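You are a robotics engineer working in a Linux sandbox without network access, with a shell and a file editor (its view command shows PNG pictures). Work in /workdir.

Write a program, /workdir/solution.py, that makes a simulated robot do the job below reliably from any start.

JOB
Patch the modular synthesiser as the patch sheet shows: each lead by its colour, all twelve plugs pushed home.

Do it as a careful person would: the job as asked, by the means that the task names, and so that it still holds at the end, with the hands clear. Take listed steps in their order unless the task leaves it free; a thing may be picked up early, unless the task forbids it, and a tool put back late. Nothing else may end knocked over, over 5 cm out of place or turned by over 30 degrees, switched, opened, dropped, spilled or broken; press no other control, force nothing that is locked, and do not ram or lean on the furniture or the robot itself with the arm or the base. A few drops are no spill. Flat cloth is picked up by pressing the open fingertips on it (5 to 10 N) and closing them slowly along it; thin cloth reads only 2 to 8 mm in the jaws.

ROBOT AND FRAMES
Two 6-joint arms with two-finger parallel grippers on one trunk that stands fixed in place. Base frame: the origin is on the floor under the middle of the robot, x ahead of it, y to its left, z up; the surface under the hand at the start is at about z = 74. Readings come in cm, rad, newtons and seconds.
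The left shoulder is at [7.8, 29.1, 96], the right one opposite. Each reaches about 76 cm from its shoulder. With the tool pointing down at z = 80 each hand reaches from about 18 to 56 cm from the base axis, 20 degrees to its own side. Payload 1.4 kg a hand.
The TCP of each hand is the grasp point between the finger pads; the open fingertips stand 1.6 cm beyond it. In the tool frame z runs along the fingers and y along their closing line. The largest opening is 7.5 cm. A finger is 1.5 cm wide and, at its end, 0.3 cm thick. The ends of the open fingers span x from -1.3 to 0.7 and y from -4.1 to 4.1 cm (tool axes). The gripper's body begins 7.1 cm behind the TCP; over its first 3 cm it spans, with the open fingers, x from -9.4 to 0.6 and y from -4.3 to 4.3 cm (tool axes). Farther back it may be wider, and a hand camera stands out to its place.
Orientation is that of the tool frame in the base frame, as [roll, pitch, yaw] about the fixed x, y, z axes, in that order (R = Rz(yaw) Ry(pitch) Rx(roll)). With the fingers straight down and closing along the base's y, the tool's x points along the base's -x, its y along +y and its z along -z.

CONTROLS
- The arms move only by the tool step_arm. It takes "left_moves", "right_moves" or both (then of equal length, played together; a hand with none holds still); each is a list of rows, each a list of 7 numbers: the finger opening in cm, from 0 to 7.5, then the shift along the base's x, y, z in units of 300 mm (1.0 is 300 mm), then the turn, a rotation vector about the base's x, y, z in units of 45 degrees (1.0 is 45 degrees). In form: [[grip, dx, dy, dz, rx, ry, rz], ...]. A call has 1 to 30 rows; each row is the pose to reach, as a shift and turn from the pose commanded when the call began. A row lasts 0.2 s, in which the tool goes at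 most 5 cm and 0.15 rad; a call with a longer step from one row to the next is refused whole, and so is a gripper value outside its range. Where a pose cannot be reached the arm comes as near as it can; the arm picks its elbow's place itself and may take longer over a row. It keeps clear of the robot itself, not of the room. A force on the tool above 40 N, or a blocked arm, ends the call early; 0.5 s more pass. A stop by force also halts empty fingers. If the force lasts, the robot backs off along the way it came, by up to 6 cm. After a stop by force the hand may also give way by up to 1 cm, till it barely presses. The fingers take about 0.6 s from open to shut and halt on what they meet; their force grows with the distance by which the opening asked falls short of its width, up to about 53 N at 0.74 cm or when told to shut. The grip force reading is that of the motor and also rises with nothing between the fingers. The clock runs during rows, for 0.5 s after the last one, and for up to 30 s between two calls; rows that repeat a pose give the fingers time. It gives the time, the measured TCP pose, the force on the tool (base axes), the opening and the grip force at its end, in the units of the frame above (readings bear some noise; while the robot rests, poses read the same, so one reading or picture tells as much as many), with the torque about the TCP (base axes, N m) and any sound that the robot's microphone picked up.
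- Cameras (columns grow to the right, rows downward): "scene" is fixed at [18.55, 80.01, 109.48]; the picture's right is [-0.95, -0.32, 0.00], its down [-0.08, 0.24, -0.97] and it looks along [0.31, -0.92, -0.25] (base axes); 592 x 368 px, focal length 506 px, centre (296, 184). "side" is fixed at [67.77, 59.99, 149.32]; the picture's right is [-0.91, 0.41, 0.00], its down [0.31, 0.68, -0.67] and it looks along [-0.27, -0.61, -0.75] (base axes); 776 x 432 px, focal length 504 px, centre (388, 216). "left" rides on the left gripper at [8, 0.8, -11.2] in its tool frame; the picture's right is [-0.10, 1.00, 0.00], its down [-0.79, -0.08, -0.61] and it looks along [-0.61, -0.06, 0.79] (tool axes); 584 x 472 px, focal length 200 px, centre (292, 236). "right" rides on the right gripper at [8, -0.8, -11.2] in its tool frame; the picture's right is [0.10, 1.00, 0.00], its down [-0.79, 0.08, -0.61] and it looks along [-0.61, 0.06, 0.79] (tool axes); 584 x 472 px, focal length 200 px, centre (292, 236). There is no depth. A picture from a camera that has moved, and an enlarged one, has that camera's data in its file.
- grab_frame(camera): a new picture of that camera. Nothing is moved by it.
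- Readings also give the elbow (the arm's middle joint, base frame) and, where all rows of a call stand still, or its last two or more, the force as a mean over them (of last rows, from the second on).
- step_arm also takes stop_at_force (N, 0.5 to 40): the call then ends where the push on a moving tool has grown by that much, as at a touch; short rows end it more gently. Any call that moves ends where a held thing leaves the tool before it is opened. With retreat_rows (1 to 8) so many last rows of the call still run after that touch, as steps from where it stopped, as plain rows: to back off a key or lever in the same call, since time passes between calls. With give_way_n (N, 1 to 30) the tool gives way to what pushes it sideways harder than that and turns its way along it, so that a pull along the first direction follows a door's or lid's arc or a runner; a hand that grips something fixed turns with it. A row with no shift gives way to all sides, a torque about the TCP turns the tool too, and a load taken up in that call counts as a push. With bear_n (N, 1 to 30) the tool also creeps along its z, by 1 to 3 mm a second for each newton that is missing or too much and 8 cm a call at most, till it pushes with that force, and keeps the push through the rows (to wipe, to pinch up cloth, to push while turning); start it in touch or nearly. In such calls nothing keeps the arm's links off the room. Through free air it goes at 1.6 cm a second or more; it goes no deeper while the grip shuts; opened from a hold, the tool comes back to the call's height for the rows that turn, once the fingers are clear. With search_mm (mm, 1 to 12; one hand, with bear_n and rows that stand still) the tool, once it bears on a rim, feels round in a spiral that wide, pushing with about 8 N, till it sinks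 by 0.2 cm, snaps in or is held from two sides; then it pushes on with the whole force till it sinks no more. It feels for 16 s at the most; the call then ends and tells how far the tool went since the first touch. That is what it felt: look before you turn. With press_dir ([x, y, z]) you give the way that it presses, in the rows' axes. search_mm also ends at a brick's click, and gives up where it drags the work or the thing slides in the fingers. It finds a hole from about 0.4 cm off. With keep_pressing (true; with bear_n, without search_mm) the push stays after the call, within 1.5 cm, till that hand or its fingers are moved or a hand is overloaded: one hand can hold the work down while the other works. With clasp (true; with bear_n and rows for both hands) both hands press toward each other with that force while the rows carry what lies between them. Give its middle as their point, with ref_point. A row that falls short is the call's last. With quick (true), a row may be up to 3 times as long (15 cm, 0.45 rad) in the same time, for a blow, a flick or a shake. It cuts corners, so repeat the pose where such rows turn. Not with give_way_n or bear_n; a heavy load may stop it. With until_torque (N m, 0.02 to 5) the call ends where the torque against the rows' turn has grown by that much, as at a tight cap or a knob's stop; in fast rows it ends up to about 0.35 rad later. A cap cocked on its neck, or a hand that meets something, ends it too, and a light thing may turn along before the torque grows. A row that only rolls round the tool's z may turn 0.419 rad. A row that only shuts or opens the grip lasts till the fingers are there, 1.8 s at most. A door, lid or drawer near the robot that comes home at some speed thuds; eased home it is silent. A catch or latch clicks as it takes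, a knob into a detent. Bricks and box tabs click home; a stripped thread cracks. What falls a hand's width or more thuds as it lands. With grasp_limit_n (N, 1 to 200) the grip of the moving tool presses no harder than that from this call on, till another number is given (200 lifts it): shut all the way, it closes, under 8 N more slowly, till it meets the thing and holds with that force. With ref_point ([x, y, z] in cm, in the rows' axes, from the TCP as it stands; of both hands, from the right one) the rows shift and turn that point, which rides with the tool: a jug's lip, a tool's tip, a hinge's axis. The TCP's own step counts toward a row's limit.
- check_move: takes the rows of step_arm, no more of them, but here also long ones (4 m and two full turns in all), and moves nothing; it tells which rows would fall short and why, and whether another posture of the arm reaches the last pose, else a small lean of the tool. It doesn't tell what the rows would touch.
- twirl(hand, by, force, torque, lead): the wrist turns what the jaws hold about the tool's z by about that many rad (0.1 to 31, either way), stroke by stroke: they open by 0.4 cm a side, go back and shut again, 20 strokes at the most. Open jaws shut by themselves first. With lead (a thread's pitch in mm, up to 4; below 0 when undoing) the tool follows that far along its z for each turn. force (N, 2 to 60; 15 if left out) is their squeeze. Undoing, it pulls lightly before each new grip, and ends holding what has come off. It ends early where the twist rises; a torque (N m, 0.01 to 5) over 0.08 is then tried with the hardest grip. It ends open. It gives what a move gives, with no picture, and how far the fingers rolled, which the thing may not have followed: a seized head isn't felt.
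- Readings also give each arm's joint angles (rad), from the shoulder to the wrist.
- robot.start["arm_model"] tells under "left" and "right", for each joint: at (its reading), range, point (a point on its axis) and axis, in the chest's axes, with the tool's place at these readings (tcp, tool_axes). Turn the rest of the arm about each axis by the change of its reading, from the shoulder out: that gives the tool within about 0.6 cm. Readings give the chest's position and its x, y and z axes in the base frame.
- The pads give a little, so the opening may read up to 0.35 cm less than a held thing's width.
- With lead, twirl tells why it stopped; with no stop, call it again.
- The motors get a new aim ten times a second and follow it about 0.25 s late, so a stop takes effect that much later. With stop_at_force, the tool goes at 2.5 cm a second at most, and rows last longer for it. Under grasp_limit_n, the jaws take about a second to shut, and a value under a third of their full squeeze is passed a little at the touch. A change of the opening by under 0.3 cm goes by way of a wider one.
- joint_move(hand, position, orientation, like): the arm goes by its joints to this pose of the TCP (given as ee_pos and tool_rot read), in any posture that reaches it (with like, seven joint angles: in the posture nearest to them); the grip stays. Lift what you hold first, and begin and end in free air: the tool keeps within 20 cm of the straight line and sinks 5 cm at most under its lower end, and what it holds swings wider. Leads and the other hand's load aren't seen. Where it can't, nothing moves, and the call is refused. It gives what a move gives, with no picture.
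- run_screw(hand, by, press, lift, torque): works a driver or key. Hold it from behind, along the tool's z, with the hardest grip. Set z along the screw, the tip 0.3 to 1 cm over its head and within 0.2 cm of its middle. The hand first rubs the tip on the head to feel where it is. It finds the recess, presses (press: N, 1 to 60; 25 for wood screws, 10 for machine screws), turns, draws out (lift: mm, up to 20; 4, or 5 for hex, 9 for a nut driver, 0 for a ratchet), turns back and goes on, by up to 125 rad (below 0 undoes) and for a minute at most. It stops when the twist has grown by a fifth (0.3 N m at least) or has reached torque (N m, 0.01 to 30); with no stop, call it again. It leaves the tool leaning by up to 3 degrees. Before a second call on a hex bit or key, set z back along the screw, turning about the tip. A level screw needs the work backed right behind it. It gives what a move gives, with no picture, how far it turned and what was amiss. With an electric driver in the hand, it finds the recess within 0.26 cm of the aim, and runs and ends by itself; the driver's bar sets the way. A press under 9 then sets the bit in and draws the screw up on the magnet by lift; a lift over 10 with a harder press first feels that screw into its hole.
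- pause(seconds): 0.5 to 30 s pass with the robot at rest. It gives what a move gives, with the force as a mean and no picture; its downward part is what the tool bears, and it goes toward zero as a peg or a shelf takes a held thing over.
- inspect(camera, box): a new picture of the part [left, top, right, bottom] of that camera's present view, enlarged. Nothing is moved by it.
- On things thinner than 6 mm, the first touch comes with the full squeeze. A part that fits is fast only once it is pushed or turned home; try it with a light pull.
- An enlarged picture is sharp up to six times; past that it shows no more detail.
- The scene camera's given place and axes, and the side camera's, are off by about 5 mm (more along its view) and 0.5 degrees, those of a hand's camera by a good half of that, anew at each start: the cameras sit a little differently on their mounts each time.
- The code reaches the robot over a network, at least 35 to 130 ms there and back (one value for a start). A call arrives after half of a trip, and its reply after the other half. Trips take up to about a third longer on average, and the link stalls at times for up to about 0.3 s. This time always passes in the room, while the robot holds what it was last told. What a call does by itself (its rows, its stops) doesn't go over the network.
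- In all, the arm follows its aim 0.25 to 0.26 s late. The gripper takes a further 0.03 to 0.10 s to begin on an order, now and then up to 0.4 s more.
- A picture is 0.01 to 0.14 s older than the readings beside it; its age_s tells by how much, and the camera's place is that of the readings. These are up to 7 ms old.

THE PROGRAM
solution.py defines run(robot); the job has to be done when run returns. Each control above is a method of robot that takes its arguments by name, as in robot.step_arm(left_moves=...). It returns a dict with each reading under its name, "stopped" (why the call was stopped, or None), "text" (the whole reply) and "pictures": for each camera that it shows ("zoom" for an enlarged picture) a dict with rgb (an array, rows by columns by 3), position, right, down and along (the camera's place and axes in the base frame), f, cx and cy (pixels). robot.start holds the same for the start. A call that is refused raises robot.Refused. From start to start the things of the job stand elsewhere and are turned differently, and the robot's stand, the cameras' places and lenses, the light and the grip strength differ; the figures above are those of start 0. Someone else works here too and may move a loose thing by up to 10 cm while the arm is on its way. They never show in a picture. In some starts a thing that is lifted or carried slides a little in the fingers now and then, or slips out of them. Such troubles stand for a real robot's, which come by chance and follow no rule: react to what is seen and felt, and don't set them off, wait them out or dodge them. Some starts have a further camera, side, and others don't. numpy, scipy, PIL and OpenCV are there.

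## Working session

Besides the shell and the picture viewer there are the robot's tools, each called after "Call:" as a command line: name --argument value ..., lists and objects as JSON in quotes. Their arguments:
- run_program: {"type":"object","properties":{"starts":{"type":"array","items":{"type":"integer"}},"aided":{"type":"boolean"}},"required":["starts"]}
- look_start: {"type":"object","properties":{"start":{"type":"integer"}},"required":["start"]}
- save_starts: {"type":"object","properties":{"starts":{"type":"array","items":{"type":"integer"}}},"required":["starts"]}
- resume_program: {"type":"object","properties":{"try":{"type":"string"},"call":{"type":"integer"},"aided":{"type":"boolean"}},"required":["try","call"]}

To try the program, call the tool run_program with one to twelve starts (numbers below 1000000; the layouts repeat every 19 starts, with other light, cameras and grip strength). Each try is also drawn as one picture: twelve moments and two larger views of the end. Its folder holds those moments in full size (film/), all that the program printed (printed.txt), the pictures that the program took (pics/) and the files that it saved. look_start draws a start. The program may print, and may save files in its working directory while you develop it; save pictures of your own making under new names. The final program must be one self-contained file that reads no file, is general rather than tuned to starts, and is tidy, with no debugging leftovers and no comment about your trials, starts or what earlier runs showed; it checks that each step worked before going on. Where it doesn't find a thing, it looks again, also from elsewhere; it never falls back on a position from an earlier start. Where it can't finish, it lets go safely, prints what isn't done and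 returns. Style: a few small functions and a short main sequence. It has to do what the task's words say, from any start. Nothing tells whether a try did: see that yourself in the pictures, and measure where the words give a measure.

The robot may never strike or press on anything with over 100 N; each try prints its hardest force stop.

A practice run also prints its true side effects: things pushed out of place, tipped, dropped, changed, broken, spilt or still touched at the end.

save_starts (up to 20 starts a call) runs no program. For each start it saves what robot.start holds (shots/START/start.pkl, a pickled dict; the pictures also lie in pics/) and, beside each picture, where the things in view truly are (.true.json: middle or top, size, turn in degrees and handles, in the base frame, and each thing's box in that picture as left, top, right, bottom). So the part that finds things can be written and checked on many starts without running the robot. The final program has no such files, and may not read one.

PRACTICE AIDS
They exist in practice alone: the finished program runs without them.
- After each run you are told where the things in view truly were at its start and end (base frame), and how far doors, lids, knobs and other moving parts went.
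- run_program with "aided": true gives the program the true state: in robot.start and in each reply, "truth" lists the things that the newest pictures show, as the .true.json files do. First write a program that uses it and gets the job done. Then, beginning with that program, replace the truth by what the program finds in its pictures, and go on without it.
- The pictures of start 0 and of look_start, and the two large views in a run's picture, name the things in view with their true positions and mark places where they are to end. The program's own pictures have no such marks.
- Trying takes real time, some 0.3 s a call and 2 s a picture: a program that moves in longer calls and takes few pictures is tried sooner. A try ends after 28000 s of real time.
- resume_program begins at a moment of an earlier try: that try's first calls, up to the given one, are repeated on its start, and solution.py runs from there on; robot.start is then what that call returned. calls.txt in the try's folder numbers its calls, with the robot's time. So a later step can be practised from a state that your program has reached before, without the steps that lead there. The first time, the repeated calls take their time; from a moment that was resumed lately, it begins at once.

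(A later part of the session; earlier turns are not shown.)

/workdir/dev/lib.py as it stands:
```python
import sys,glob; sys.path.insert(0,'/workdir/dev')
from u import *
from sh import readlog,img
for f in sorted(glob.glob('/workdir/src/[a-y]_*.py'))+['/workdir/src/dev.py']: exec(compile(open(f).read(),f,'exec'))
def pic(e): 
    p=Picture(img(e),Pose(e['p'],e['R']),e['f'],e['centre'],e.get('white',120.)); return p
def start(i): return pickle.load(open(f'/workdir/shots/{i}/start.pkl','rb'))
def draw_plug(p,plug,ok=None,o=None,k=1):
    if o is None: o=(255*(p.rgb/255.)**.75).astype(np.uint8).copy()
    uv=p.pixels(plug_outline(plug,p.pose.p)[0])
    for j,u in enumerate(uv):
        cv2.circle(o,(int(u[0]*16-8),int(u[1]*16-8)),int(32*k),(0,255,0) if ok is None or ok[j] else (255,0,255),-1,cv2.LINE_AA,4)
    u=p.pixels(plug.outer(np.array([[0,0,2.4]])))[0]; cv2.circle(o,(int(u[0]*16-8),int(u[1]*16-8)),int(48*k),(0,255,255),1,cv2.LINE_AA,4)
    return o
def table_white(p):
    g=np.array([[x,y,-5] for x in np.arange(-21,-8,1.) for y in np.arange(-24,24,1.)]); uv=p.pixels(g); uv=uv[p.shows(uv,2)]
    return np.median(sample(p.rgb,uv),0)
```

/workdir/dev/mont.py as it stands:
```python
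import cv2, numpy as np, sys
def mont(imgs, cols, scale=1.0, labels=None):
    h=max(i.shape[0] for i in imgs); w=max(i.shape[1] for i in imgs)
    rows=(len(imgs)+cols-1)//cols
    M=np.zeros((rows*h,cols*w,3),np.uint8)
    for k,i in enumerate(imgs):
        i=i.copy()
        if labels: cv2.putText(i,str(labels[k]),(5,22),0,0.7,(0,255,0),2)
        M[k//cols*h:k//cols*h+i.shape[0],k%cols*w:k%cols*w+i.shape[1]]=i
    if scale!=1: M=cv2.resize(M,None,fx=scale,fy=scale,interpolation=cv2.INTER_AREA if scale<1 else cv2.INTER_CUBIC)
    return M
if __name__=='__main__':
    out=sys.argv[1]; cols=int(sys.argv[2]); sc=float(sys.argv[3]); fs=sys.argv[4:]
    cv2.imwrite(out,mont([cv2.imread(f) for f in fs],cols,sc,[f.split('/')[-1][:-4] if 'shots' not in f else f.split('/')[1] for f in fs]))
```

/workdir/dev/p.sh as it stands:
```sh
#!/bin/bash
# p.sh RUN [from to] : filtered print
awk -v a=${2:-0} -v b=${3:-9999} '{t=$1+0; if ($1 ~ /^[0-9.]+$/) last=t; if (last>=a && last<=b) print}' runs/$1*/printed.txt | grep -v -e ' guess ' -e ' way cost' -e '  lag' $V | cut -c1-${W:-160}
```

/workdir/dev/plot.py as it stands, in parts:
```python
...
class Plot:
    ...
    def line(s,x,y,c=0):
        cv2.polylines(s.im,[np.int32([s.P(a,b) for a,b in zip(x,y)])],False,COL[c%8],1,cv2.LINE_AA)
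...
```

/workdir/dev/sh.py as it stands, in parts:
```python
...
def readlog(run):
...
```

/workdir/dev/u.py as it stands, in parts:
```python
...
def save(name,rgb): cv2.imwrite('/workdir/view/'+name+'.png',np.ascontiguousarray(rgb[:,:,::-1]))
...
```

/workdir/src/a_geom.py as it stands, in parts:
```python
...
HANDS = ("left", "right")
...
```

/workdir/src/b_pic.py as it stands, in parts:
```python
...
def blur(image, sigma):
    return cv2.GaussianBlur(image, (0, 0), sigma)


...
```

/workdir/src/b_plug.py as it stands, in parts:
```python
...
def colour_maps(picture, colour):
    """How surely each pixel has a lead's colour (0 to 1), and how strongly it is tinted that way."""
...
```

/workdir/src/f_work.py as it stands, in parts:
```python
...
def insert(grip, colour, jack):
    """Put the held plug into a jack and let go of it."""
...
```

View /workdir/start0/pics/000_side.png

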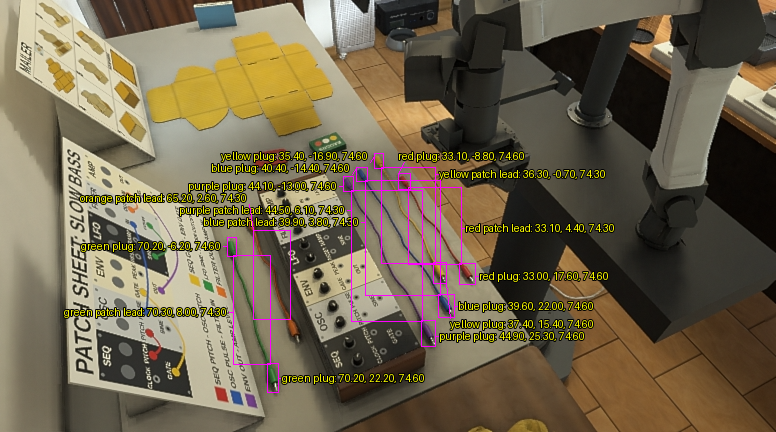

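```bash
cd /workdir; ls runs; cat dev/u.py; V="-e pic" bash dev/p.sh 010_start9 | head -150
```

```text
002_start1
003_start0
004_start0
005_start0
005_start19
006_start0
007_start0
008_start0
008_start105
008_start20
008_start46
009_start0
010_start0
010_start2
010_start5
010_start9
import cv2, json, numpy as np, pickle, glob, sys
from scipy.spatial.transform import Rotation as Rot
sys.path.insert(0,'/workdir/dev')
from mont import mont
np.set_printoptions(precision=3,suppress=True,linewidth=160)
def load(path):
    path=path.replace('.png','')
    p=json.load(open(path+'.json'))
    p={k:(np.array(v) if isinstance(v,list) else v) for k,v in p.items()}
    p['rgb']=cv2.imread(path+'.png')[:,:,::-1].copy()
    return p
def proj(p,X):
    d=np.asarray(X,float)-p['position']
    z=d@p['along']
    return np.stack([p['cx']+p['f']*(d@p['right'])/z,p['cy']+p['f']*(d@p['down'])/z],-1)
def ray(p,uv):
    uv=np.asarray(uv,float)
    d=p['along']+((uv[...,0]-p['cx'])/p['f'])[...,None]*p['right']+((uv[...,1]-p['cy'])/p['f'])[...,None]*p['down']
    return d/np.linalg.norm(d,axis=-1,keepdims=True)
def save(name,rgb): cv2.imwrite('/workdir/view/'+name+'.png',np.ascontiguousarray(rgb[:,:,::-1]))
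def ortho(p,x0,x1,y0,y1,z,ppc):
    xs=np.arange(x1,x0,-1/ppc); ys=np.arange(y1,y0,-1/ppc)
    X=np.stack(np.broadcast_arrays(xs[:,None],ys[None,:],z),-1)
    uv=(proj(p,X)-0.5).astype(np.float32)
    return cv2.remap(p['rgb'],uv[...,0],uv[...,1],cv2.INTER_CUBIC)
   4.8 panel 410 504 170 236 doubt 6.6 [-0.28 -0.01 -0.61] [-0.19  1.39  0.05]
   4.8 SYNTH [55.61 -2.48 79.  ] 3.0758494586308176
   4.8 ===== orange 0
   4.8 survey right [-16.   0.  26.] ['9.3', '9.4'] [-16.08  -1.24  26.75]
  11.0 panel 248 504 129 236 doubt 22.0 [-0.41 -0.45 -0.44] [ 0.95 -0.07 -0.02]
  11.0   fit orange 5 10 [ 7.96 10.65  1.75] [ 0.51  0.71 -0.49]
  11.0   fit orange 6 9 [ 7.72 10.53  2.01] [ 0.51  0.7  -0.5 ]
  11.0   fit orange 1 7 [  3.57 -24.77  -4.3 ] [ 0.13 -0.6  -0.79]
  11.0   fit orange 0 8 [  4.41 -24.63  -4.1 ] [ 0.86 -0.37 -0.36]
  11.0 survey right [ 2.  0. 26.] ['10.1', '9.6'] [-5.4  -7.57 24.58]
  15.0 panel 265 504 173 236 doubt 3.7 [ 0.43 -0.58  0.04] [-0.19  0.03  0.13]
  15.0   fit orange 1 14 [ 9.55 -3.71  8.47] [ 0.67  0.06 -0.74]
  15.0   fit orange 0 9 [ 9.99 -3.54  7.92] [ 0.56  0.22 -0.8 ]
  15.0   fit orange 6 27 [ 12.04 -12.6   -4.65] [ 0.1  -0.96 -0.26]
  15.0   fit orange 3 10 [  9.43 -11.8   -0.44] [ 0.33 -0.7  -0.64]
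  15.0   flat? [0.26 0.25] 8.3
  15.0 found orange [ 11.94 -12.58  -4.48] [-0.   -1.    0.01]
  15.0   fit orange 5 26 [14.11 14.09 -5.06] [ 0.08  1.   -0.02]
  15.0   fit orange 5 26 [13.8  13.75 -4.6 ] [ 0.11  0.99 -0.06]
  15.0   flat? [0.02 0.66] 4.5
  15.0 found orange [13.73 13.65 -4.49] [ 0.08  1.   -0.01]
  15.0   choice -0.8 l phi133 tilt3 skew34 e0.48 aside-0.26 gap-0.02 fault0.03 m1.0 None [13.73 13.65 -4.49]
  15.0   choice -2.0 r phi-90 tilt24 skew-1 e0.25 aside0.57 gap-0.13 fault0.13 m-1.4 None [ 11.94 -12.58  -4.48]
  15.0   choice -7.4 r phi-34 tilt-14 skew-11 e0.35 aside-0.40 gap0.71 fault0.78 m-6.8 None [13.73 13.65 -4.49]
  15.0 survey left [-14.     6.83  24.  ] ['11.3'] [-15.49   7.21  24.25]
  24.8 panel 343 504 198 236 doubt 32.9 [ 2.35 -0.76 -2.14] [ 1.08  0.45 -0.67]
  28.6 panel 118 426 112 212 doubt 5.8 [-0.15  0.59 -0.21] [ 0.22 -0.2   0.33]
  28.6   fit orange 2 6 [11.22 18.63 -1.73] [ 0.51 -0.7  -0.5 ]
  28.6   fit orange 6 24 [13.81 13.55 -4.48] [0.06 1.   0.01]
  28.6   flat? [-0.01  0.08] 0.6
  28.6 close orange [13.79 13.58 -4.46] [0.06 1.   0.01]
  31.5 settle [-0.09 -0.02 -0.31] [ 0.19  0.09 -0.28]
  33.0 settle [-0.21  0.09 -0.63] [ 0.23  0.6  -0.  ]
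  34.0 width 0.99
  35.2 place [-3.3 20.   0.6] [0. 1. 0.] 2.5
  45.1 settle [ 0.06 -0.1  -0.43] [-0.28 -0.01 -0.21]
  47.7 ===== orange 0
  47.7 survey left [-16.   0.  26.] ['9.8', '9.2'] [-18.33  -0.93  28.12]
  51.6 panel 218 405 107 157 doubt 4.7 [ 0.2   0.23 -0.06] [ 0.02  0.01 -0.36]
  51.6   fit orange 4 8 [-1.62 -5.27  3.45] [ 0.58 -0.68 -0.45]
  51.6   fit orange 6 9 [-4.76 -4.5   7.96] [ 0.61 -0.43 -0.67]
  51.6   fit orange 1 7 [-7.57 13.5   8.64] [ 0.39  0.3  -0.87]
  51.6   fit orange 1 1 [-7.86 13.26  9.  ] [ 0.37  0.4  -0.84]
  51.6   fit orange 2 9 [-5.55 15.96  4.72] [ 0.4   0.48 -0.78]
  51.6   fit orange 1 3 [-0.98 17.11 -4.25] [ 0.44 -0.05 -0.9 ]
  51.6   fit orange 0 0 [-4.9  -4.2   7.98] [ 0.47 -0.03 -0.88]
  51.6   fit orange 1 5 [ 1.06 -0.59 -3.82] [ 0.47  0.22 -0.85]
  51.6 survey left [ 2.  0. 26.] ['10.0', '9.9'] [ 0.29 10.08 24.74]
  56.8 panel 269 504 192 236 doubt 1.6 [-0.05 -0.62  0.45] [0.01 0.06 0.03]
  56.8   fit orange 1 10 [12.37  3.37  8.28] [ 0.6  -0.23 -0.77]
  56.8   fit orange 1 12 [12.33  3.41  8.34] [ 0.6  -0.22 -0.77]
  56.8   fit orange 5 17 [ 0.44 -4.3   2.88] [ 0.28 -0.89 -0.36]
  56.8   fit orange 5 18 [ 0.43 -4.37  2.77] [ 0.28 -0.9  -0.33]
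  56.8   flat? [ 0.33 -2.17] 20.3
  56.8 found orange [ 0.43 -4.37  2.77] [ 0.28 -0.9  -0.33]
  56.8   fit orange 2 11 [-2.4  17.74  5.69] [ 0.01  0.76 -0.65]
  56.8   fit orange 1 1 [-4.65 15.82 -4.95] [-0.17 -0.49 -0.86]
  56.8   fit orange 2 14 [-3.29 19.    1.12] [-0.24 -0.26 -0.94]
  56.8   fit orange 6 20 [-2.95 18.86  2.89] [ 0.01  0.88 -0.48]
  56.8   flat? [ 0.48 -2.29] 61.5
  56.8 found orange [-2.95 18.86  2.89] [ 0.01  0.88 -0.48]
  56.8   choice 6.5 l phi52 tilt-60 skew0 e0.75 aside0.00 gap2.24 fault0.00 m5.3 FILTER OUT [ 0.43 -4.37  2.77]
  56.8   choice 6.4 l phi59 tilt-62 skew0 e0.75 aside-0.00 gap2.08 fault0.00 m5.2 AMP IN [ 0.43 -4.37  2.77]
  56.8   choice 6.1 r phi52 tilt-16 skew0 e0.75 aside0.00 gap3.21 fault0.00 m6.1 FILTER OUT [ 0.43 -4.37  2.77]
  67.1 panel 174 457 89 196 doubt 2.4 [ 0.67 -0.49 -0.05] [ 0.07 -0.08 -0.38]
  67.1   fit orange 6 26 [ 0.66 -5.8   0.46] [ 0.48 -0.87 -0.07]
  67.1   fit orange 0 3 [-1.85 -5.14  5.01] [ 0.36 -0.93 -0.12]
  67.1   flat? [0.07 0.14] 2.0
  67.1 close orange [ 0.6  -5.82  0.5 ] [ 0.38 -0.93 -0.  ]
  67.1   choice 4.9 r phi64 tilt-8 skew0 e0.38 aside-0.02 gap0.92 fault0.00 m4.9 AMP IN [ 0.6  -5.82  0.5 ]
  67.1   choice 4.9 r phi61 tilt-9 skew0 e0.37 aside-0.01 gap0.75 fault0.01 m4.9 FILTER OUT [ 0.6  -5.82  0.5 ]
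  78.7 panel 208 498 144 227 doubt 4.0 [0.55 0.48 0.09] [-0.03  0.78 -0.21]
  78.7   fit orange 3 24 [ 0.39 -5.86  0.74] [ 0.36 -0.81 -0.46]
  78.7   fit orange 4 19 [ 0.43 -5.9   0.52] [ 0.38 -0.92 -0.05]
  78.7   flat? [ 0.46 -0.14] 36.7
  78.7   fit orange 3 11 [ 0.39 -5.75  0.59] [ 0.55 -0.81 -0.22]
  78.7   fit orange 4 23 [ 0.39 -5.85  0.63] [ 0.37 -0.83 -0.42]
  78.7 close orange [ 0.39 -5.85  0.63] [ 0.37 -0.83 -0.42]
  78.7   choice 7.6 r phi51 tilt-6 skew0 e0.75 aside0.01 gap1.65 fault0.00 m6.4 FILTER OUT [ 0.39 -5.85  0.63]
  78.7   choice 7.6 r phi50 tilt-6 skew0 e0.75 aside0.00 gap1.59 fault0.00 m6.4 AMP IN [ 0.39 -5.85  0.63]
  81.4 panel 205 498 145 209 doubt 1.4 [-0.27  0.12 -0.06] [-0.16 -0.01 -0.13]
  81.4   fit orange 2 16 [ 0.49 -5.87  0.81] [ 0.27 -0.52 -0.81]
  81.4   fit orange 4 23 [ 0.5  -5.86  0.59] [ 0.38 -0.92 -0.12]
  81.4   flat? [0.12 0.01] 0.5
  81.4 close orange [ 0.48 -5.82  0.61] [ 0.38 -0.93 -0.  ]
orange: the orange plug isn't where it was seen
  81.4 panel 363 504 139 236 doubt 6.6 [-0.27 -0.   -0.78] [-0.34  1.47  0.04]
  81.4 ===== orange 0
  81.4 survey right [-16.65  -7.75  24.07] ['9.7', '9.6'] [-17.84  -6.5   25.84]
  87.5 panel 209 504 140 236 doubt 1.6 [-0.22  0.28  0.06] [0.06 0.12 0.03]
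  87.5   fit orange 2 11 [-5.47 15.22  4.56] [ 0.44  0.35 -0.83]
  87.5   fit orange 1 2 [-5.87 11.53  4.43] [ 0.5   0.3  -0.81]
  87.5   fit orange 0 8 [ 1.72 -0.3  -4.13] [ 0.47  0.1  -0.88]
  87.5   fit orange 1 7 [ 0.18 -0.53 -1.31] [ 0.25  0.82 -0.51]
  87.5   fit orange 0 0 [-22.86 -11.99   7.76] [-0.22 -0.83 -0.51]
  87.5   fit orange 1 3 [-23.67  -9.98   4.78] [-0.21  0.66 -0.72]
  87.5   fit orange 3 6 [-22.66  -9.66   8.6 ] [-0.2   0.63 -0.75]
  87.5   fit orange 0 3 [-24.14 -15.25   4.21] [-0.18 -0.83 -0.53]
  87.5 survey right [ 3.1  -0.97 26.82] ['9.5', '9.7'] [-0.88 -3.01 29.9 ]
  94.0 panel 261 504 188 236 doubt 2.0 [-0.06 -0.08 -0.28] [-0.02 -0.04 -0.08]
  94.0   fit orange 1 14 [12.6  -1.81  9.01] [ 0.54 -0.12 -0.83]
  94.0   fit orange 1 13 [13.01 -1.71  8.34] [ 0.51  0.23 -0.83]
  94.0   fit orange 5 25 [ 0.4  -5.81  0.85] [ 0.36 -0.87 -0.33]
  94.0   fit orange 5 26 [ 0.37 -5.76  1.23] [ 0.34 -0.85 -0.41]
  94.0   flat? [ 0.41 -0.63] 16.4
  94.0 found orange [ 0.37 -5.76  1.23] [ 0.34 -0.85 -0.41]
  94.0   fit orange 2 23 [ 0.39 -5.8   0.84] [ 0.35 -0.87 -0.35]
  94.0   fit orange 0 6 [-0.91 -1.12  2.08] [-0.13  0.86 -0.5 ]
  94.0   flat? [ 0.35 -0.24] 7.8
  94.0   fit orange 0 3 [-2.97 24.43 -3.91] [-0.39  0.44 -0.81]
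  94.0   fit orange 1 1 [-2.83 21.39 -0.47] [ 0.01  0.53 -0.85]
  94.0   choice 7.6 r phi52 tilt-7 skew0 e0.75 aside0.01 gap2.20 fault0.00 m6.4 AMP IN [ 0.37 -5.76  1.23]
  94.0   choice 7.6 r phi52 tilt-7 skew0 e0.75 aside0.00 gap2.21 fault0.00 m6.4 FILTER OUT [ 0.37 -5.76  1.23]
  94.0   choice 5.4 l phi52 tilt-59 skew0 e0.75 aside-0.00 gap0.69 fault0.00 m5.4 FILTER OUT [ 0.37 -5.76  1.23]
  97.5 panel 207 498 150 212 doubt 1.5 [-0.25 -0.2   0.2 ] [-0.08  0.09 -0.01]
  97.5   fit orange 5 22 [ 0.41 -5.88  0.65] [ 0.31 -0.6  -0.74]
  97.5   fit orange 2 15 [ 0.43 -5.88  0.47] [ 0.38 -0.88 -0.29]
  97.5   flat? [ 0.74 -0.05] 235.5
  97.5   fit orange 1 3 [ 0.57 -5.95  0.88] [ 0.3  -0.57 -0.76]
  97.5   fit orange 3 17 [ 0.4  -5.83  0.53] [ 0.31 -0.64 -0.7 ]
  97.5 close orange [ 0.4  -5.83  0.53] [ 0.31 -0.64 -0.7 ]
  97.5   choice 7.6 r phi48 tilt-5 skew0 e0.75 aside-0.00 gap1.67 fault0.00 m6.4 FILTER OUT [ 0.4  -5.83  0.53]
  97.5   choice 7.6 r phi45 tilt-4 skew0 e0.75 aside0.00 gap1.71 fault0.00 m6.4 AMP IN [ 0.4  -5.83  0.53]
 100.3 panel 210 495 146 199 doubt 1.1 [ 0.   -0.17 -0.07] [-0.   -0.01  0.06]
 100.3   fit orange 4 16 [ 0.38 -5.87  0.51] [ 0.21 -0.33 -0.92]
 100.3   fit orange 5 25 [ 0.35 -5.79  0.43] [ 0.37 -0.93 -0.03]
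 100.3   flat? [0.03 0.17] 0.4
 100.3 close orange [ 0.37 -5.85  0.56] [ 0.37 -0.93  0.  ]
 100.3   choice 6.5 r phi60 tilt-9 skew0 e0.44 aside-0.01 gap0.70 fault0.00 m5.3 FILTER OUT [ 0.37 -5.85  0.56]
 100.3   choice 6.5 r phi63 tilt-8 skew0 e0.44 aside-0.03 gap0.88 fault0.00 m5.3 AMP IN [ 0.37 -5.85  0.56]
 103.5 panel 195 504 174 236 doubt 1.4 [ 0.09 -0.06  0.03] [-0.01 -0.15 -0.07]
 103.5   fit orange 2 22 [ 0.39 -5.82  0.8 ] [ 0.38 -0.79 -0.48]
 103.5   fit orange 4 18 [ 0.44 -5.87  0.54] [ 0.38 -0.92 -0.05]
 103.5   flat? [ 0.48 -0.2 ] 37.2
 103.5   fit orange 4 9 [ 0.38 -5.77  0.61] [ 0.53 -0.79 -0.3 ]
 103.5   fit orange 2 19 [ 0.41 -5.83  0.66] [ 0.38 -0.81 -0.44]
 103.5 close orange [ 0.41 -5.83  0.66] [ 0.38 -0.81 -0.44]
orange: the orange plug isn't where it was seen
 103.5 panel 360 504 160 236 doubt 6.6 [-0.26 -0.   -0.09] [0.58 1.14 0.02]
 103.5 ===== orange 0
 103.5 survey right [-18.66  -0.94  26.78] ['9.8', '9.4'] [-16.04  -0.62  29.01]
 108.0 panel 262 460 137 203 doubt 2.1 [-0.01 -0.34 -0.42] [-0.07  0.1  -0.11]
 108.0   fit orange 5 10 [-0.54 -5.49  2.3 ] [ 0.5  -0.8  -0.34]
 108.0   fit orange 5 12 [-0.54 -5.52  2.26] [ 0.51 -0.78 -0.37]
 108.0   fit orange 1 5 [-6.87 13.75  8.43] [ 0.39  0.48 -0.79]
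 108.0   fit orange 1 3 [-2.94 15.85 -1.8 ] [ 0.31 -0.34 -0.89]
 108.0   fit orange 4 19 [-3.39 19.54  0.96] [ 0.15  0.98 -0.14]
 108.0   fit orange 0 4 [-7.   13.72  9.31] [ 0.32  0.83 -0.46]
 108.0   flat? [ 0.14 -0.36] 5.4
 108.0 found orange [-3.22 19.81  0.57] [ 0.09  1.   -0.01]
```

```bash
cd /workdir; python3 - <<'E'
import sys; sys.path.insert(0,'dev')
from sh import *
L=readlog('010_start9')
print([(i,e['cam'][0],e['tag'],round(e['f'])) for i,e in enumerate(L)])
E
python3 dev/sh.py 010_start9 24-35
```

```text
[(0, 's', '', 1119), (1, 'r', 'located', 200), (2, 'r', '', 1197), (3, 'r', '', 1197), (4, 'r', 'located', 200), (5, 'r', '', 951), (6, 'r', '', 1194), (7, 'r', '', 1197), (8, 'l', 'located', 200), (9, 'l', 'located', 200), (10, 'l', '', 985), (11, 's', 'took', 3476), (12, 's', 'trail', 913), (13, 's', 'laid', 1141), (14, 'l', 'located', 200), (15, 'l', '', 965), (16, 'l', '', 936), (17, 'l', '', 1197), (18, 'l', '', 1197), (19, 'l', 'located', 200), (20, 'l', '', 936), (21, 'l', '', 1100), (22, 'l', '', 1206), (23, 'l', '', 1017), (24, 'l', 'located', 200), (25, 'l', '', 1112), (26, 'r', 'located', 200), (27, 'r', '', 1112), (28, 's', '', 2976), (29, 'r', 'located', 200), (30, 'r', '', 1064), (31, 's', 'trouble', 970), (32, 's', '', 1119), (33, 'r', 'located', 200), (34, 'r', '', 1197), (35, 'r', '', 1197), (36, 'r', '', 755), (37, 'r', '', 695), (38, 'r', 'located', 200), (39, 'r', '', 1197), (40, 'r', '', 1194), (41, 'r', '', 1197), (42, 'r', '', 1206), (43, 'r', 'located', 200), (44, 'r', '', 1125), (45, 's', '', 2928), (46, 'r', 'located', 200), (47, 'r', '', 1094), (48, 'r', 'located', 200), (49, 'r', '', 1147), (50, 's', '', 2976), (51, 's', 'trouble', 970), (52, 's', '', 1119), (53, 'r', 'located', 200), (54, 'r', '', 1197), (55, 'r', '', 1206),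 (56, 'r', '', 892), (57, 'r', '', 1197), (58, 'l', 'located', 200), (59, 'l', '', 1125)]
```

View /workdir/view/a.png

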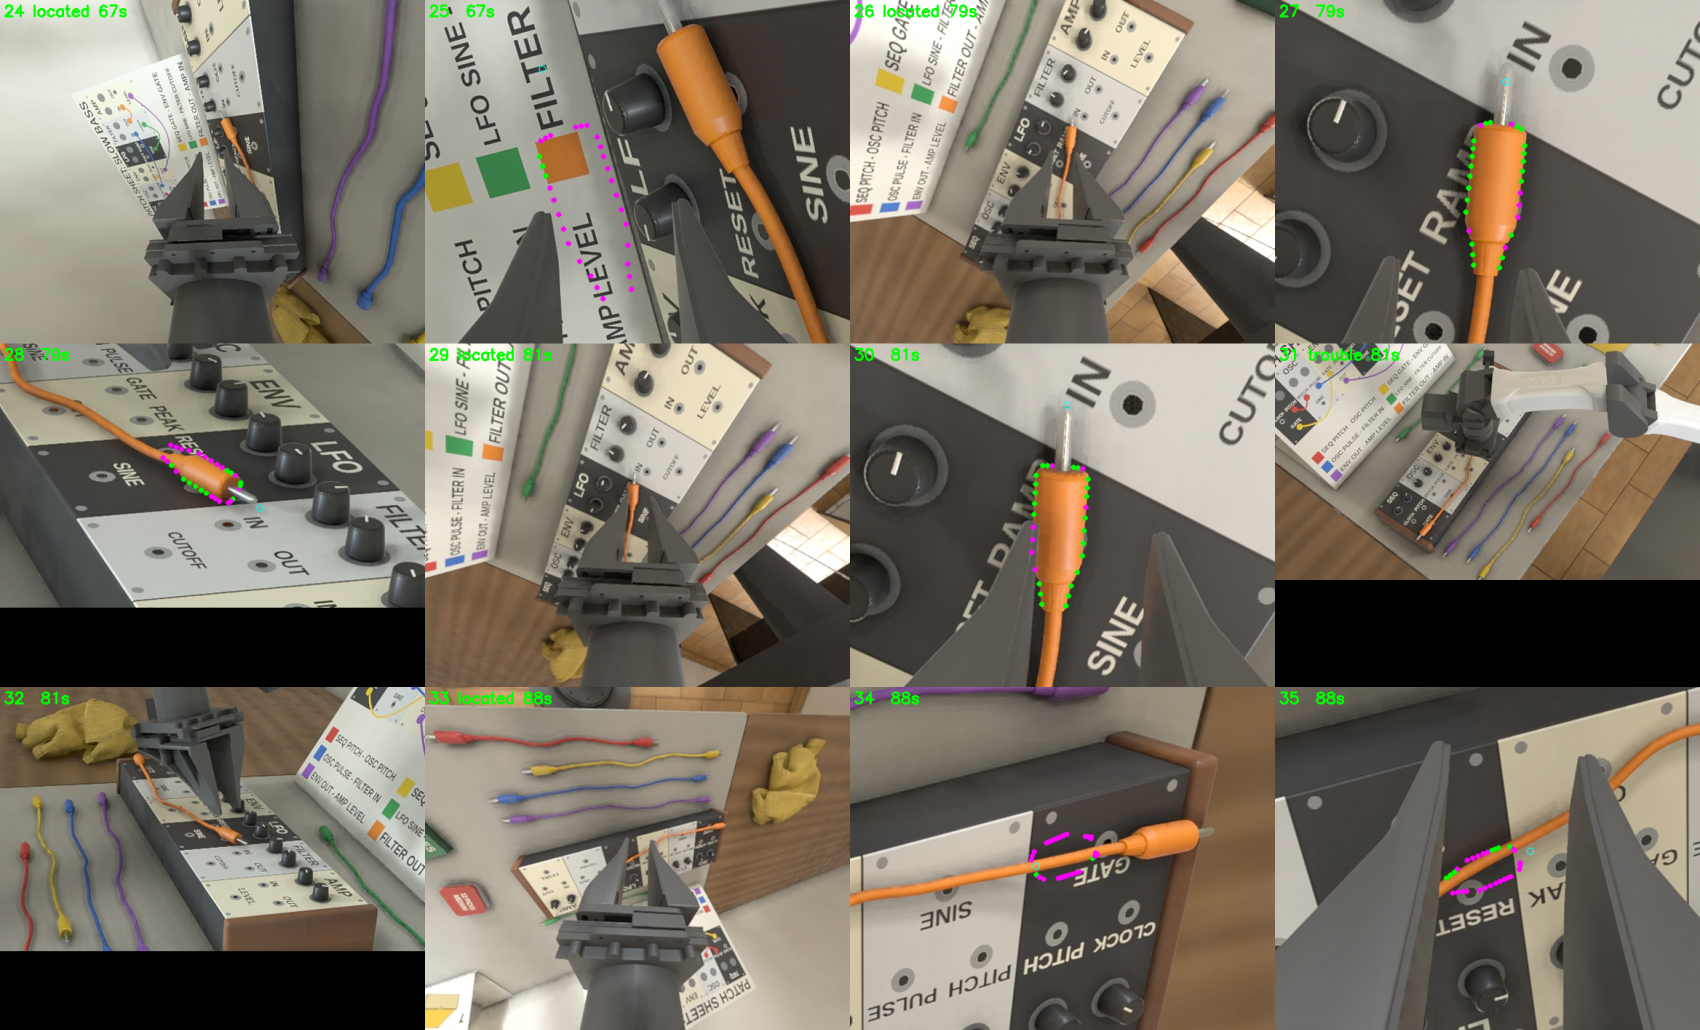

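```bash
cd /workdir; cat > dev/t30.py <<'E'
exec(open('/workdir/dev/lib.py').read())
ims=[]
for run,n,c in [('010_start9',27,'orange'),('010_start9',6,'orange'),('010_start9',34,'orange'),('010_start9',10,'orange')]:
    p=pic(readlog(run)[n]); s,t=colour_maps(p,c)
    ims+= [p.rgb, np.dstack([np.uint8(s*255)]*3)]
save('a',mont(ims,4,.72))
E
python3 dev/t30.py; for r in 008_start0 008_start20 008_start46 008_start105 009_start0 010_start0 010_start2 010_start5; do python3 - $r <<'E'
import sys; sys.path.insert(0,'dev')
from sh import *
L=readlog(sys.argv[1])
print(sys.argv[1],len(L),' '.join(f"{i}{e['cam'][0]}{round(e['f']/200)}{e['tag'][:3]}" for i,e in enumerate(L)))
E
done
```

```text
009_start0 8 0l1 1l1 2l1 3l1 4l6 5s15 6s15 7s15
010_start0 74 0s5 1l1loc 2l6 3l5 4l1loc 5l6 6s4tro 7s5 8l1loc 9l6 10l6 11l6 12l1loc 13l6 14l6 15l6 16l6 17l1UNL 18l5 19s4tro 20s4 21s5 22l1loc 23l6 24l6 25l5 26l6 27l1loc 28l5 29l5 30l6 31r1loc 32r1loc 33r5 34s4tro 35s5 36r1loc 37r6 38r6 39r6 40r1UNL 41s5 42r1loc 43r4 44r5 45r6 46r6 47l1UNL 48l5 49s4tro 50s5 51l1loc 52l6 53l6 54l5 55l6 56l1loc 57l6 58l6 59l1UNL 60l5 61s15 62s4tro 63s5 64l1loc 65l6 66l6 67l6 68l1loc 69l6 70l6 71l6 72l1loc 73l6
010_start2 33 0s6 1l1loc 2l6 3l6 4l6 5l6 6l1loc 7l6 8l6 9l6 10l5 11l1loc 12l5 13s16too 14s4tra 15s6lai 16l1loc 17l5 18l6 19l6 20l6 21l1loc 22l6 23s16too 24l1loc 25l6 26s15 27s15sea 28l1loc 29l6 30s15 31s15sea 32s4tro
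010_start5 57 0s5 1r1loc 2r6 3r6 4r6 5l1loc 6l1loc 7l5 8s17too 9s4tra 10s6lai 11l1loc 12l6 13l5 14l6 15l6 16l1loc 17l6 18l1loc 19l5 20s15 21l1loc 22l5 23s4tro 24s4 25s4 26s4 27s6 28s9 29s11 30l1loc 31l6 32l6 33l6 34l6 35l1loc 36l6 37l1loc 38l5 39s15 40l1loc 41l6 42s4tro 43s8 44s8 45s4 46s6 47s11 48s9 49l1loc 50l6 51l6 52l6 53l6 54l1loc 55l5 56s15Traceback (most recent call last):
  File "<stdin>", line 3, in <module>
  File "/workdir/dev/sh.py", line 14, in readlog
    for e in readall(run):
             ~~~~~~~^^^^^
  File "/workdir/dev/sh.py", line 7, in readall
    with open(sorted(glob.glob(f'/workdir/runs/{run}/log.pkl') or glob.glob(f'/workdir/runs/{run}*/log.pkl'))[-1],'rb') as f:
              ~~~~~~~~~~~~~~~~~~~~~~~~~~~~~~~~~~~~~~~~~~~~~~~~~~~~~~~~~~~~~~~~~~~~~~~~~~~~~~~~~~~~~~~~~~~~~~~^^^^
IndexError: list index out of range
Traceback (most recent call last):
  File "<stdin>", line 3, in <module>
  File "/workdir/dev/sh.py", line 14, in readlog
    for e in readall(run):
             ~~~~~~~^^^^^
  File "/workdir/dev/sh.py", line 7, in readall
    with open(sorted(glob.glob(f'/workdir/runs/{run}/log.pkl') or glob.glob(f'/workdir/runs/{run}*/log.pkl'))[-1],'rb') as f:
              ~~~~~~~~~~~~~~~~~~~~~~~~~~~~~~~~~~~~~~~~~~~~~~~~~~~~~~~~~~~~~~~~~~~~~~~~~~~~~~~~~~~~~~~~~~~~~~~^^^^
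IndexError: list index out of range
Traceback (most recent call last):
  File "<stdin>", line 3, in <module>
  File "/workdir/dev/sh.py", line 14, in readlog
    for e in readall(run):
             ~~~~~~~^^^^^
  File "/workdir/dev/sh.py", line 7, in readall
    with open(sorted(glob.glob(f'/workdir/runs/{run}/log.pkl') or glob.glob(f'/workdir/runs/{run}*/log.pkl'))[-1],'rb') as f:
              ~~~~~~~~~~~~~~~~~~~~~~~~~~~~~~~~~~~~~~~~~~~~~~~~~~~~~~~~~~~~~~~~~~~~~~~~~~~~~~~~~~~~~~~~~~~~~~~^^^^
IndexError: list index out of range
Traceback (most recent call last):
  File "<stdin>", line 3, in <module>
  File "/workdir/dev/sh.py", line 14, in readlog
    for e in readall(run):
             ~~~~~~~^^^^^
  File "/workdir/dev/sh.py", line 7, in readall
    with open(sorted(glob.glob(f'/workdir/runs/{run}/log.pkl') or glob.glob(f'/workdir/runs/{run}*/log.pkl'))[-1],'rb') as f:
              ~~~~~~~~~~~~~~~~~~~~~~~~~~~~~~~~~~~~~~~~~~~~~~~~~~~~~~~~~~~~~~~~~~~~~~~~~~~~~~~~~~~~~~~~~~~~~~~^^^^
IndexError: list index out of range
```

View /workdir/view/a.png

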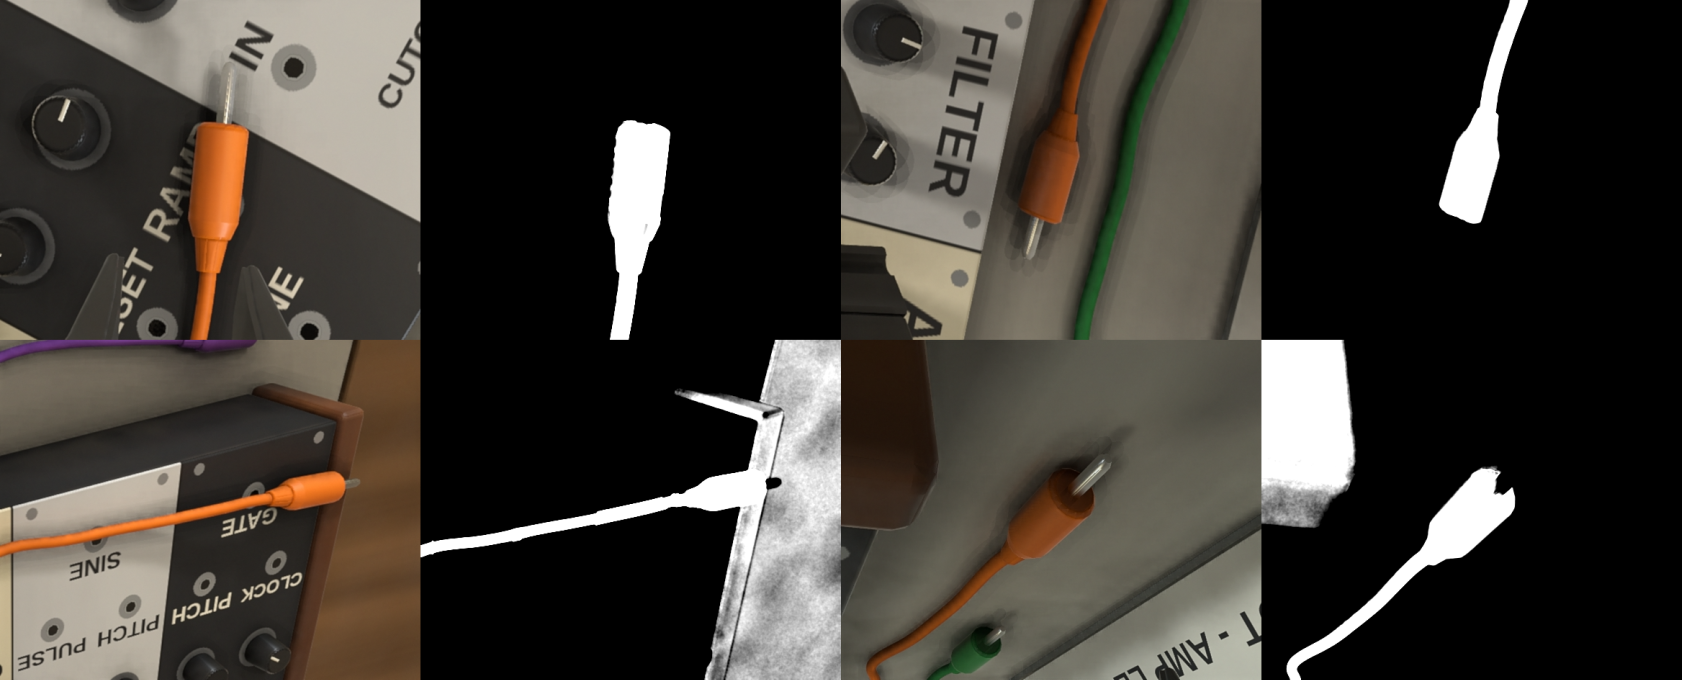

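```bash
cd /workdir; cat > dev/t31.py <<'E'
exec(open('/workdir/dev/lib.py').read())
# hue/sat 2D histograms for many pictures
ims=[]
for run,ns in [('010_start9',[1,4,8,14,19,33]),('010_start0',[1,4,8,12,31,36]),('010_start2',[1,6,16]),('010_start5',[1,5,11,16])]:
    L=readlog(run); H=np.zeros((100,360))
    for e in L:
        if e['cam'] in HANDS and e['f']>300:
            p=pic(e); rgb=blur(p.rgb.astype(np.float32),.7)/np.float32(p.white); hsv=cv2.cvtColor(rgb,cv2.COLOR_RGB2HSV)
            m=hsv[...,2]>.25
            H+=np.histogram2d(hsv[...,1][m],(hsv[...,0][m]+30)%360,(100,360),((0,1),(0,360)))[0]
    im=cv2.applyColorMap(np.uint8(np.clip(np.log1p(H)/9,0,1)*255),cv2.COLORMAP_JET)[::-1,:,::-1]
    im=cv2.resize(im,None,fx=4.4,fy=2.6,interpolation=cv2.INTER_NEAREST).copy()
    for s in (.2,.4,.6,.8): cv2.line(im,(0,int(260*(1-s))),(2000,int(260*(1-s))),(255,255,255),1)
    for h in range(0,330,30): cv2.line(im,(int((h+30)*4.4),0),(int((h+30)*4.4),300),(255,255,255),1)
    ims.append(im); print(run,L[-1]['white'])
save('a',np.vstack(ims))
E
python3 dev/t31.py
```

```text
010_start9 [94. 92. 79.]
010_start0 [135. 119.  92.]
010_start2 120.0
010_start5 [145. 132. 110.]
```

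View /workdir/view/a.png

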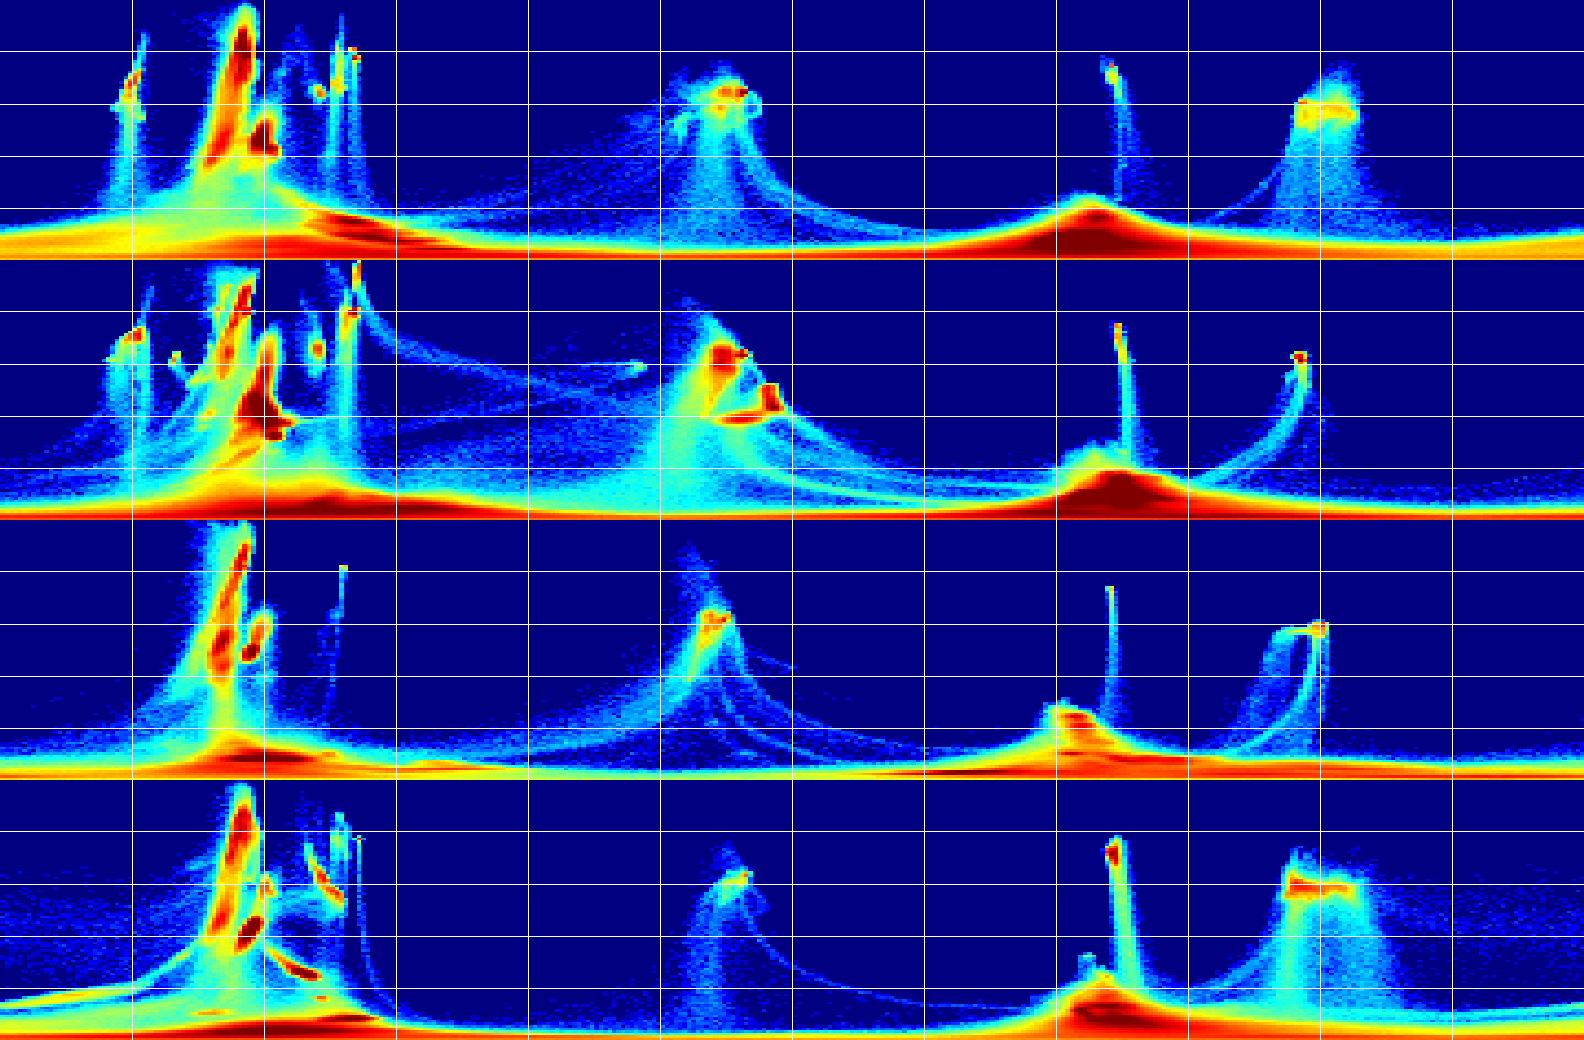

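```bash
cd /workdir; python3 dev/sh.py 010_start2 24 25 26 27 29 31; V="-e pic" bash dev/p.sh 010_start2 60 130
```

```text
  62.4 panel 187 330 100 183 doubt 3.8 [ 0.36  0.04 -0.08] [0.15 0.15 0.09]
  62.4   fit orange 6 10 [  0.06 -12.05   5.32] [ 0.01  0.03 -1.  ]
  62.4 in hand orange [  0.06 -12.05   5.32] [ 0.01  0.03 -1.  ]
  64.6 settle [ 0.01 -0.03  0.08] [-0.17  0.01  0.13]
  64.6   fit orange 6 11 [ -0.29 -12.24   3.16] [-0.03  0.   -1.  ]
  64.6 from side orange [ -0.29 -12.24   3.16] [-0.03  0.   -1.  ]
  64.6 held [ 0.2   0.01 -0.01] [-0.47  0.21  0.74]
  67.0 settle [-0.11  0.01 -0.04] [ 0.04  0.15 -0.22]
  69.3   at [ 0.17 -0.07  1.36] [-0.1, -0.1, 1.9]
  70.3   at [ 0.12 -0.05  1.25] [0.1, 0.2, 4.2]
  71.3   at [ 0.04 -0.12  1.16] [-1.8, 0.8, 7.5]
  72.0   at [-0.04 -0.16  1.14] [-1.1, 1.0, 7.7]
  88.8   at [ 0.07 -0.07  1.06] [-1.3, -1.0, 9.9]
  91.2 panel 172 330 99 184 doubt 2.3 [ 0.1   0.1  -0.21] [-0.09 -0.05 -0.08]
  91.2   fit orange 5 8 [ -0.19 -12.12   4.57] [ 0.03  0.   -1.  ]
  91.2 in hand orange [ -0.19 -12.12   4.57] [ 0.03  0.   -1.  ]
  93.6 settle [ 0.17 -0.01  0.25] [-0.28 -0.17  0.05]
  93.6   fit orange 6 11 [ -0.33 -12.23   3.05] [-0.01  0.01 -1.  ]
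  93.6 from side orange [ -0.33 -12.23   3.05] [-0.01  0.01 -1.  ]
  93.6 held [ 0.13  0.04 -0.02] [-0.24 -1.05  0.41]
  96.4 settle [ 0.25 -0.02  0.29] [-0.27 -0.11  0.08]
  98.2   at [-0.12 -0.15  1.27] [-2.6, -1.4, 3.0]
  99.4   at [-0.37 -0.29  1.15] [-0.7, 0.6, 8.7]
 100.4   at [-0.43 -0.28  1.09] [-1.0, -0.3, 8.7]
 101.2   at [-0.45 -0.31  1.11] [1.6, 0.4, 7.8]
 118.0   at [-0.2  -0.09  1.09] [-2.2, -0.6, 9.0]
orange: the orange plug doesn't enter FILTER OUT
 119.5 place [-2.3 14.   0.6] [0. 1. 0.] 3.0
```

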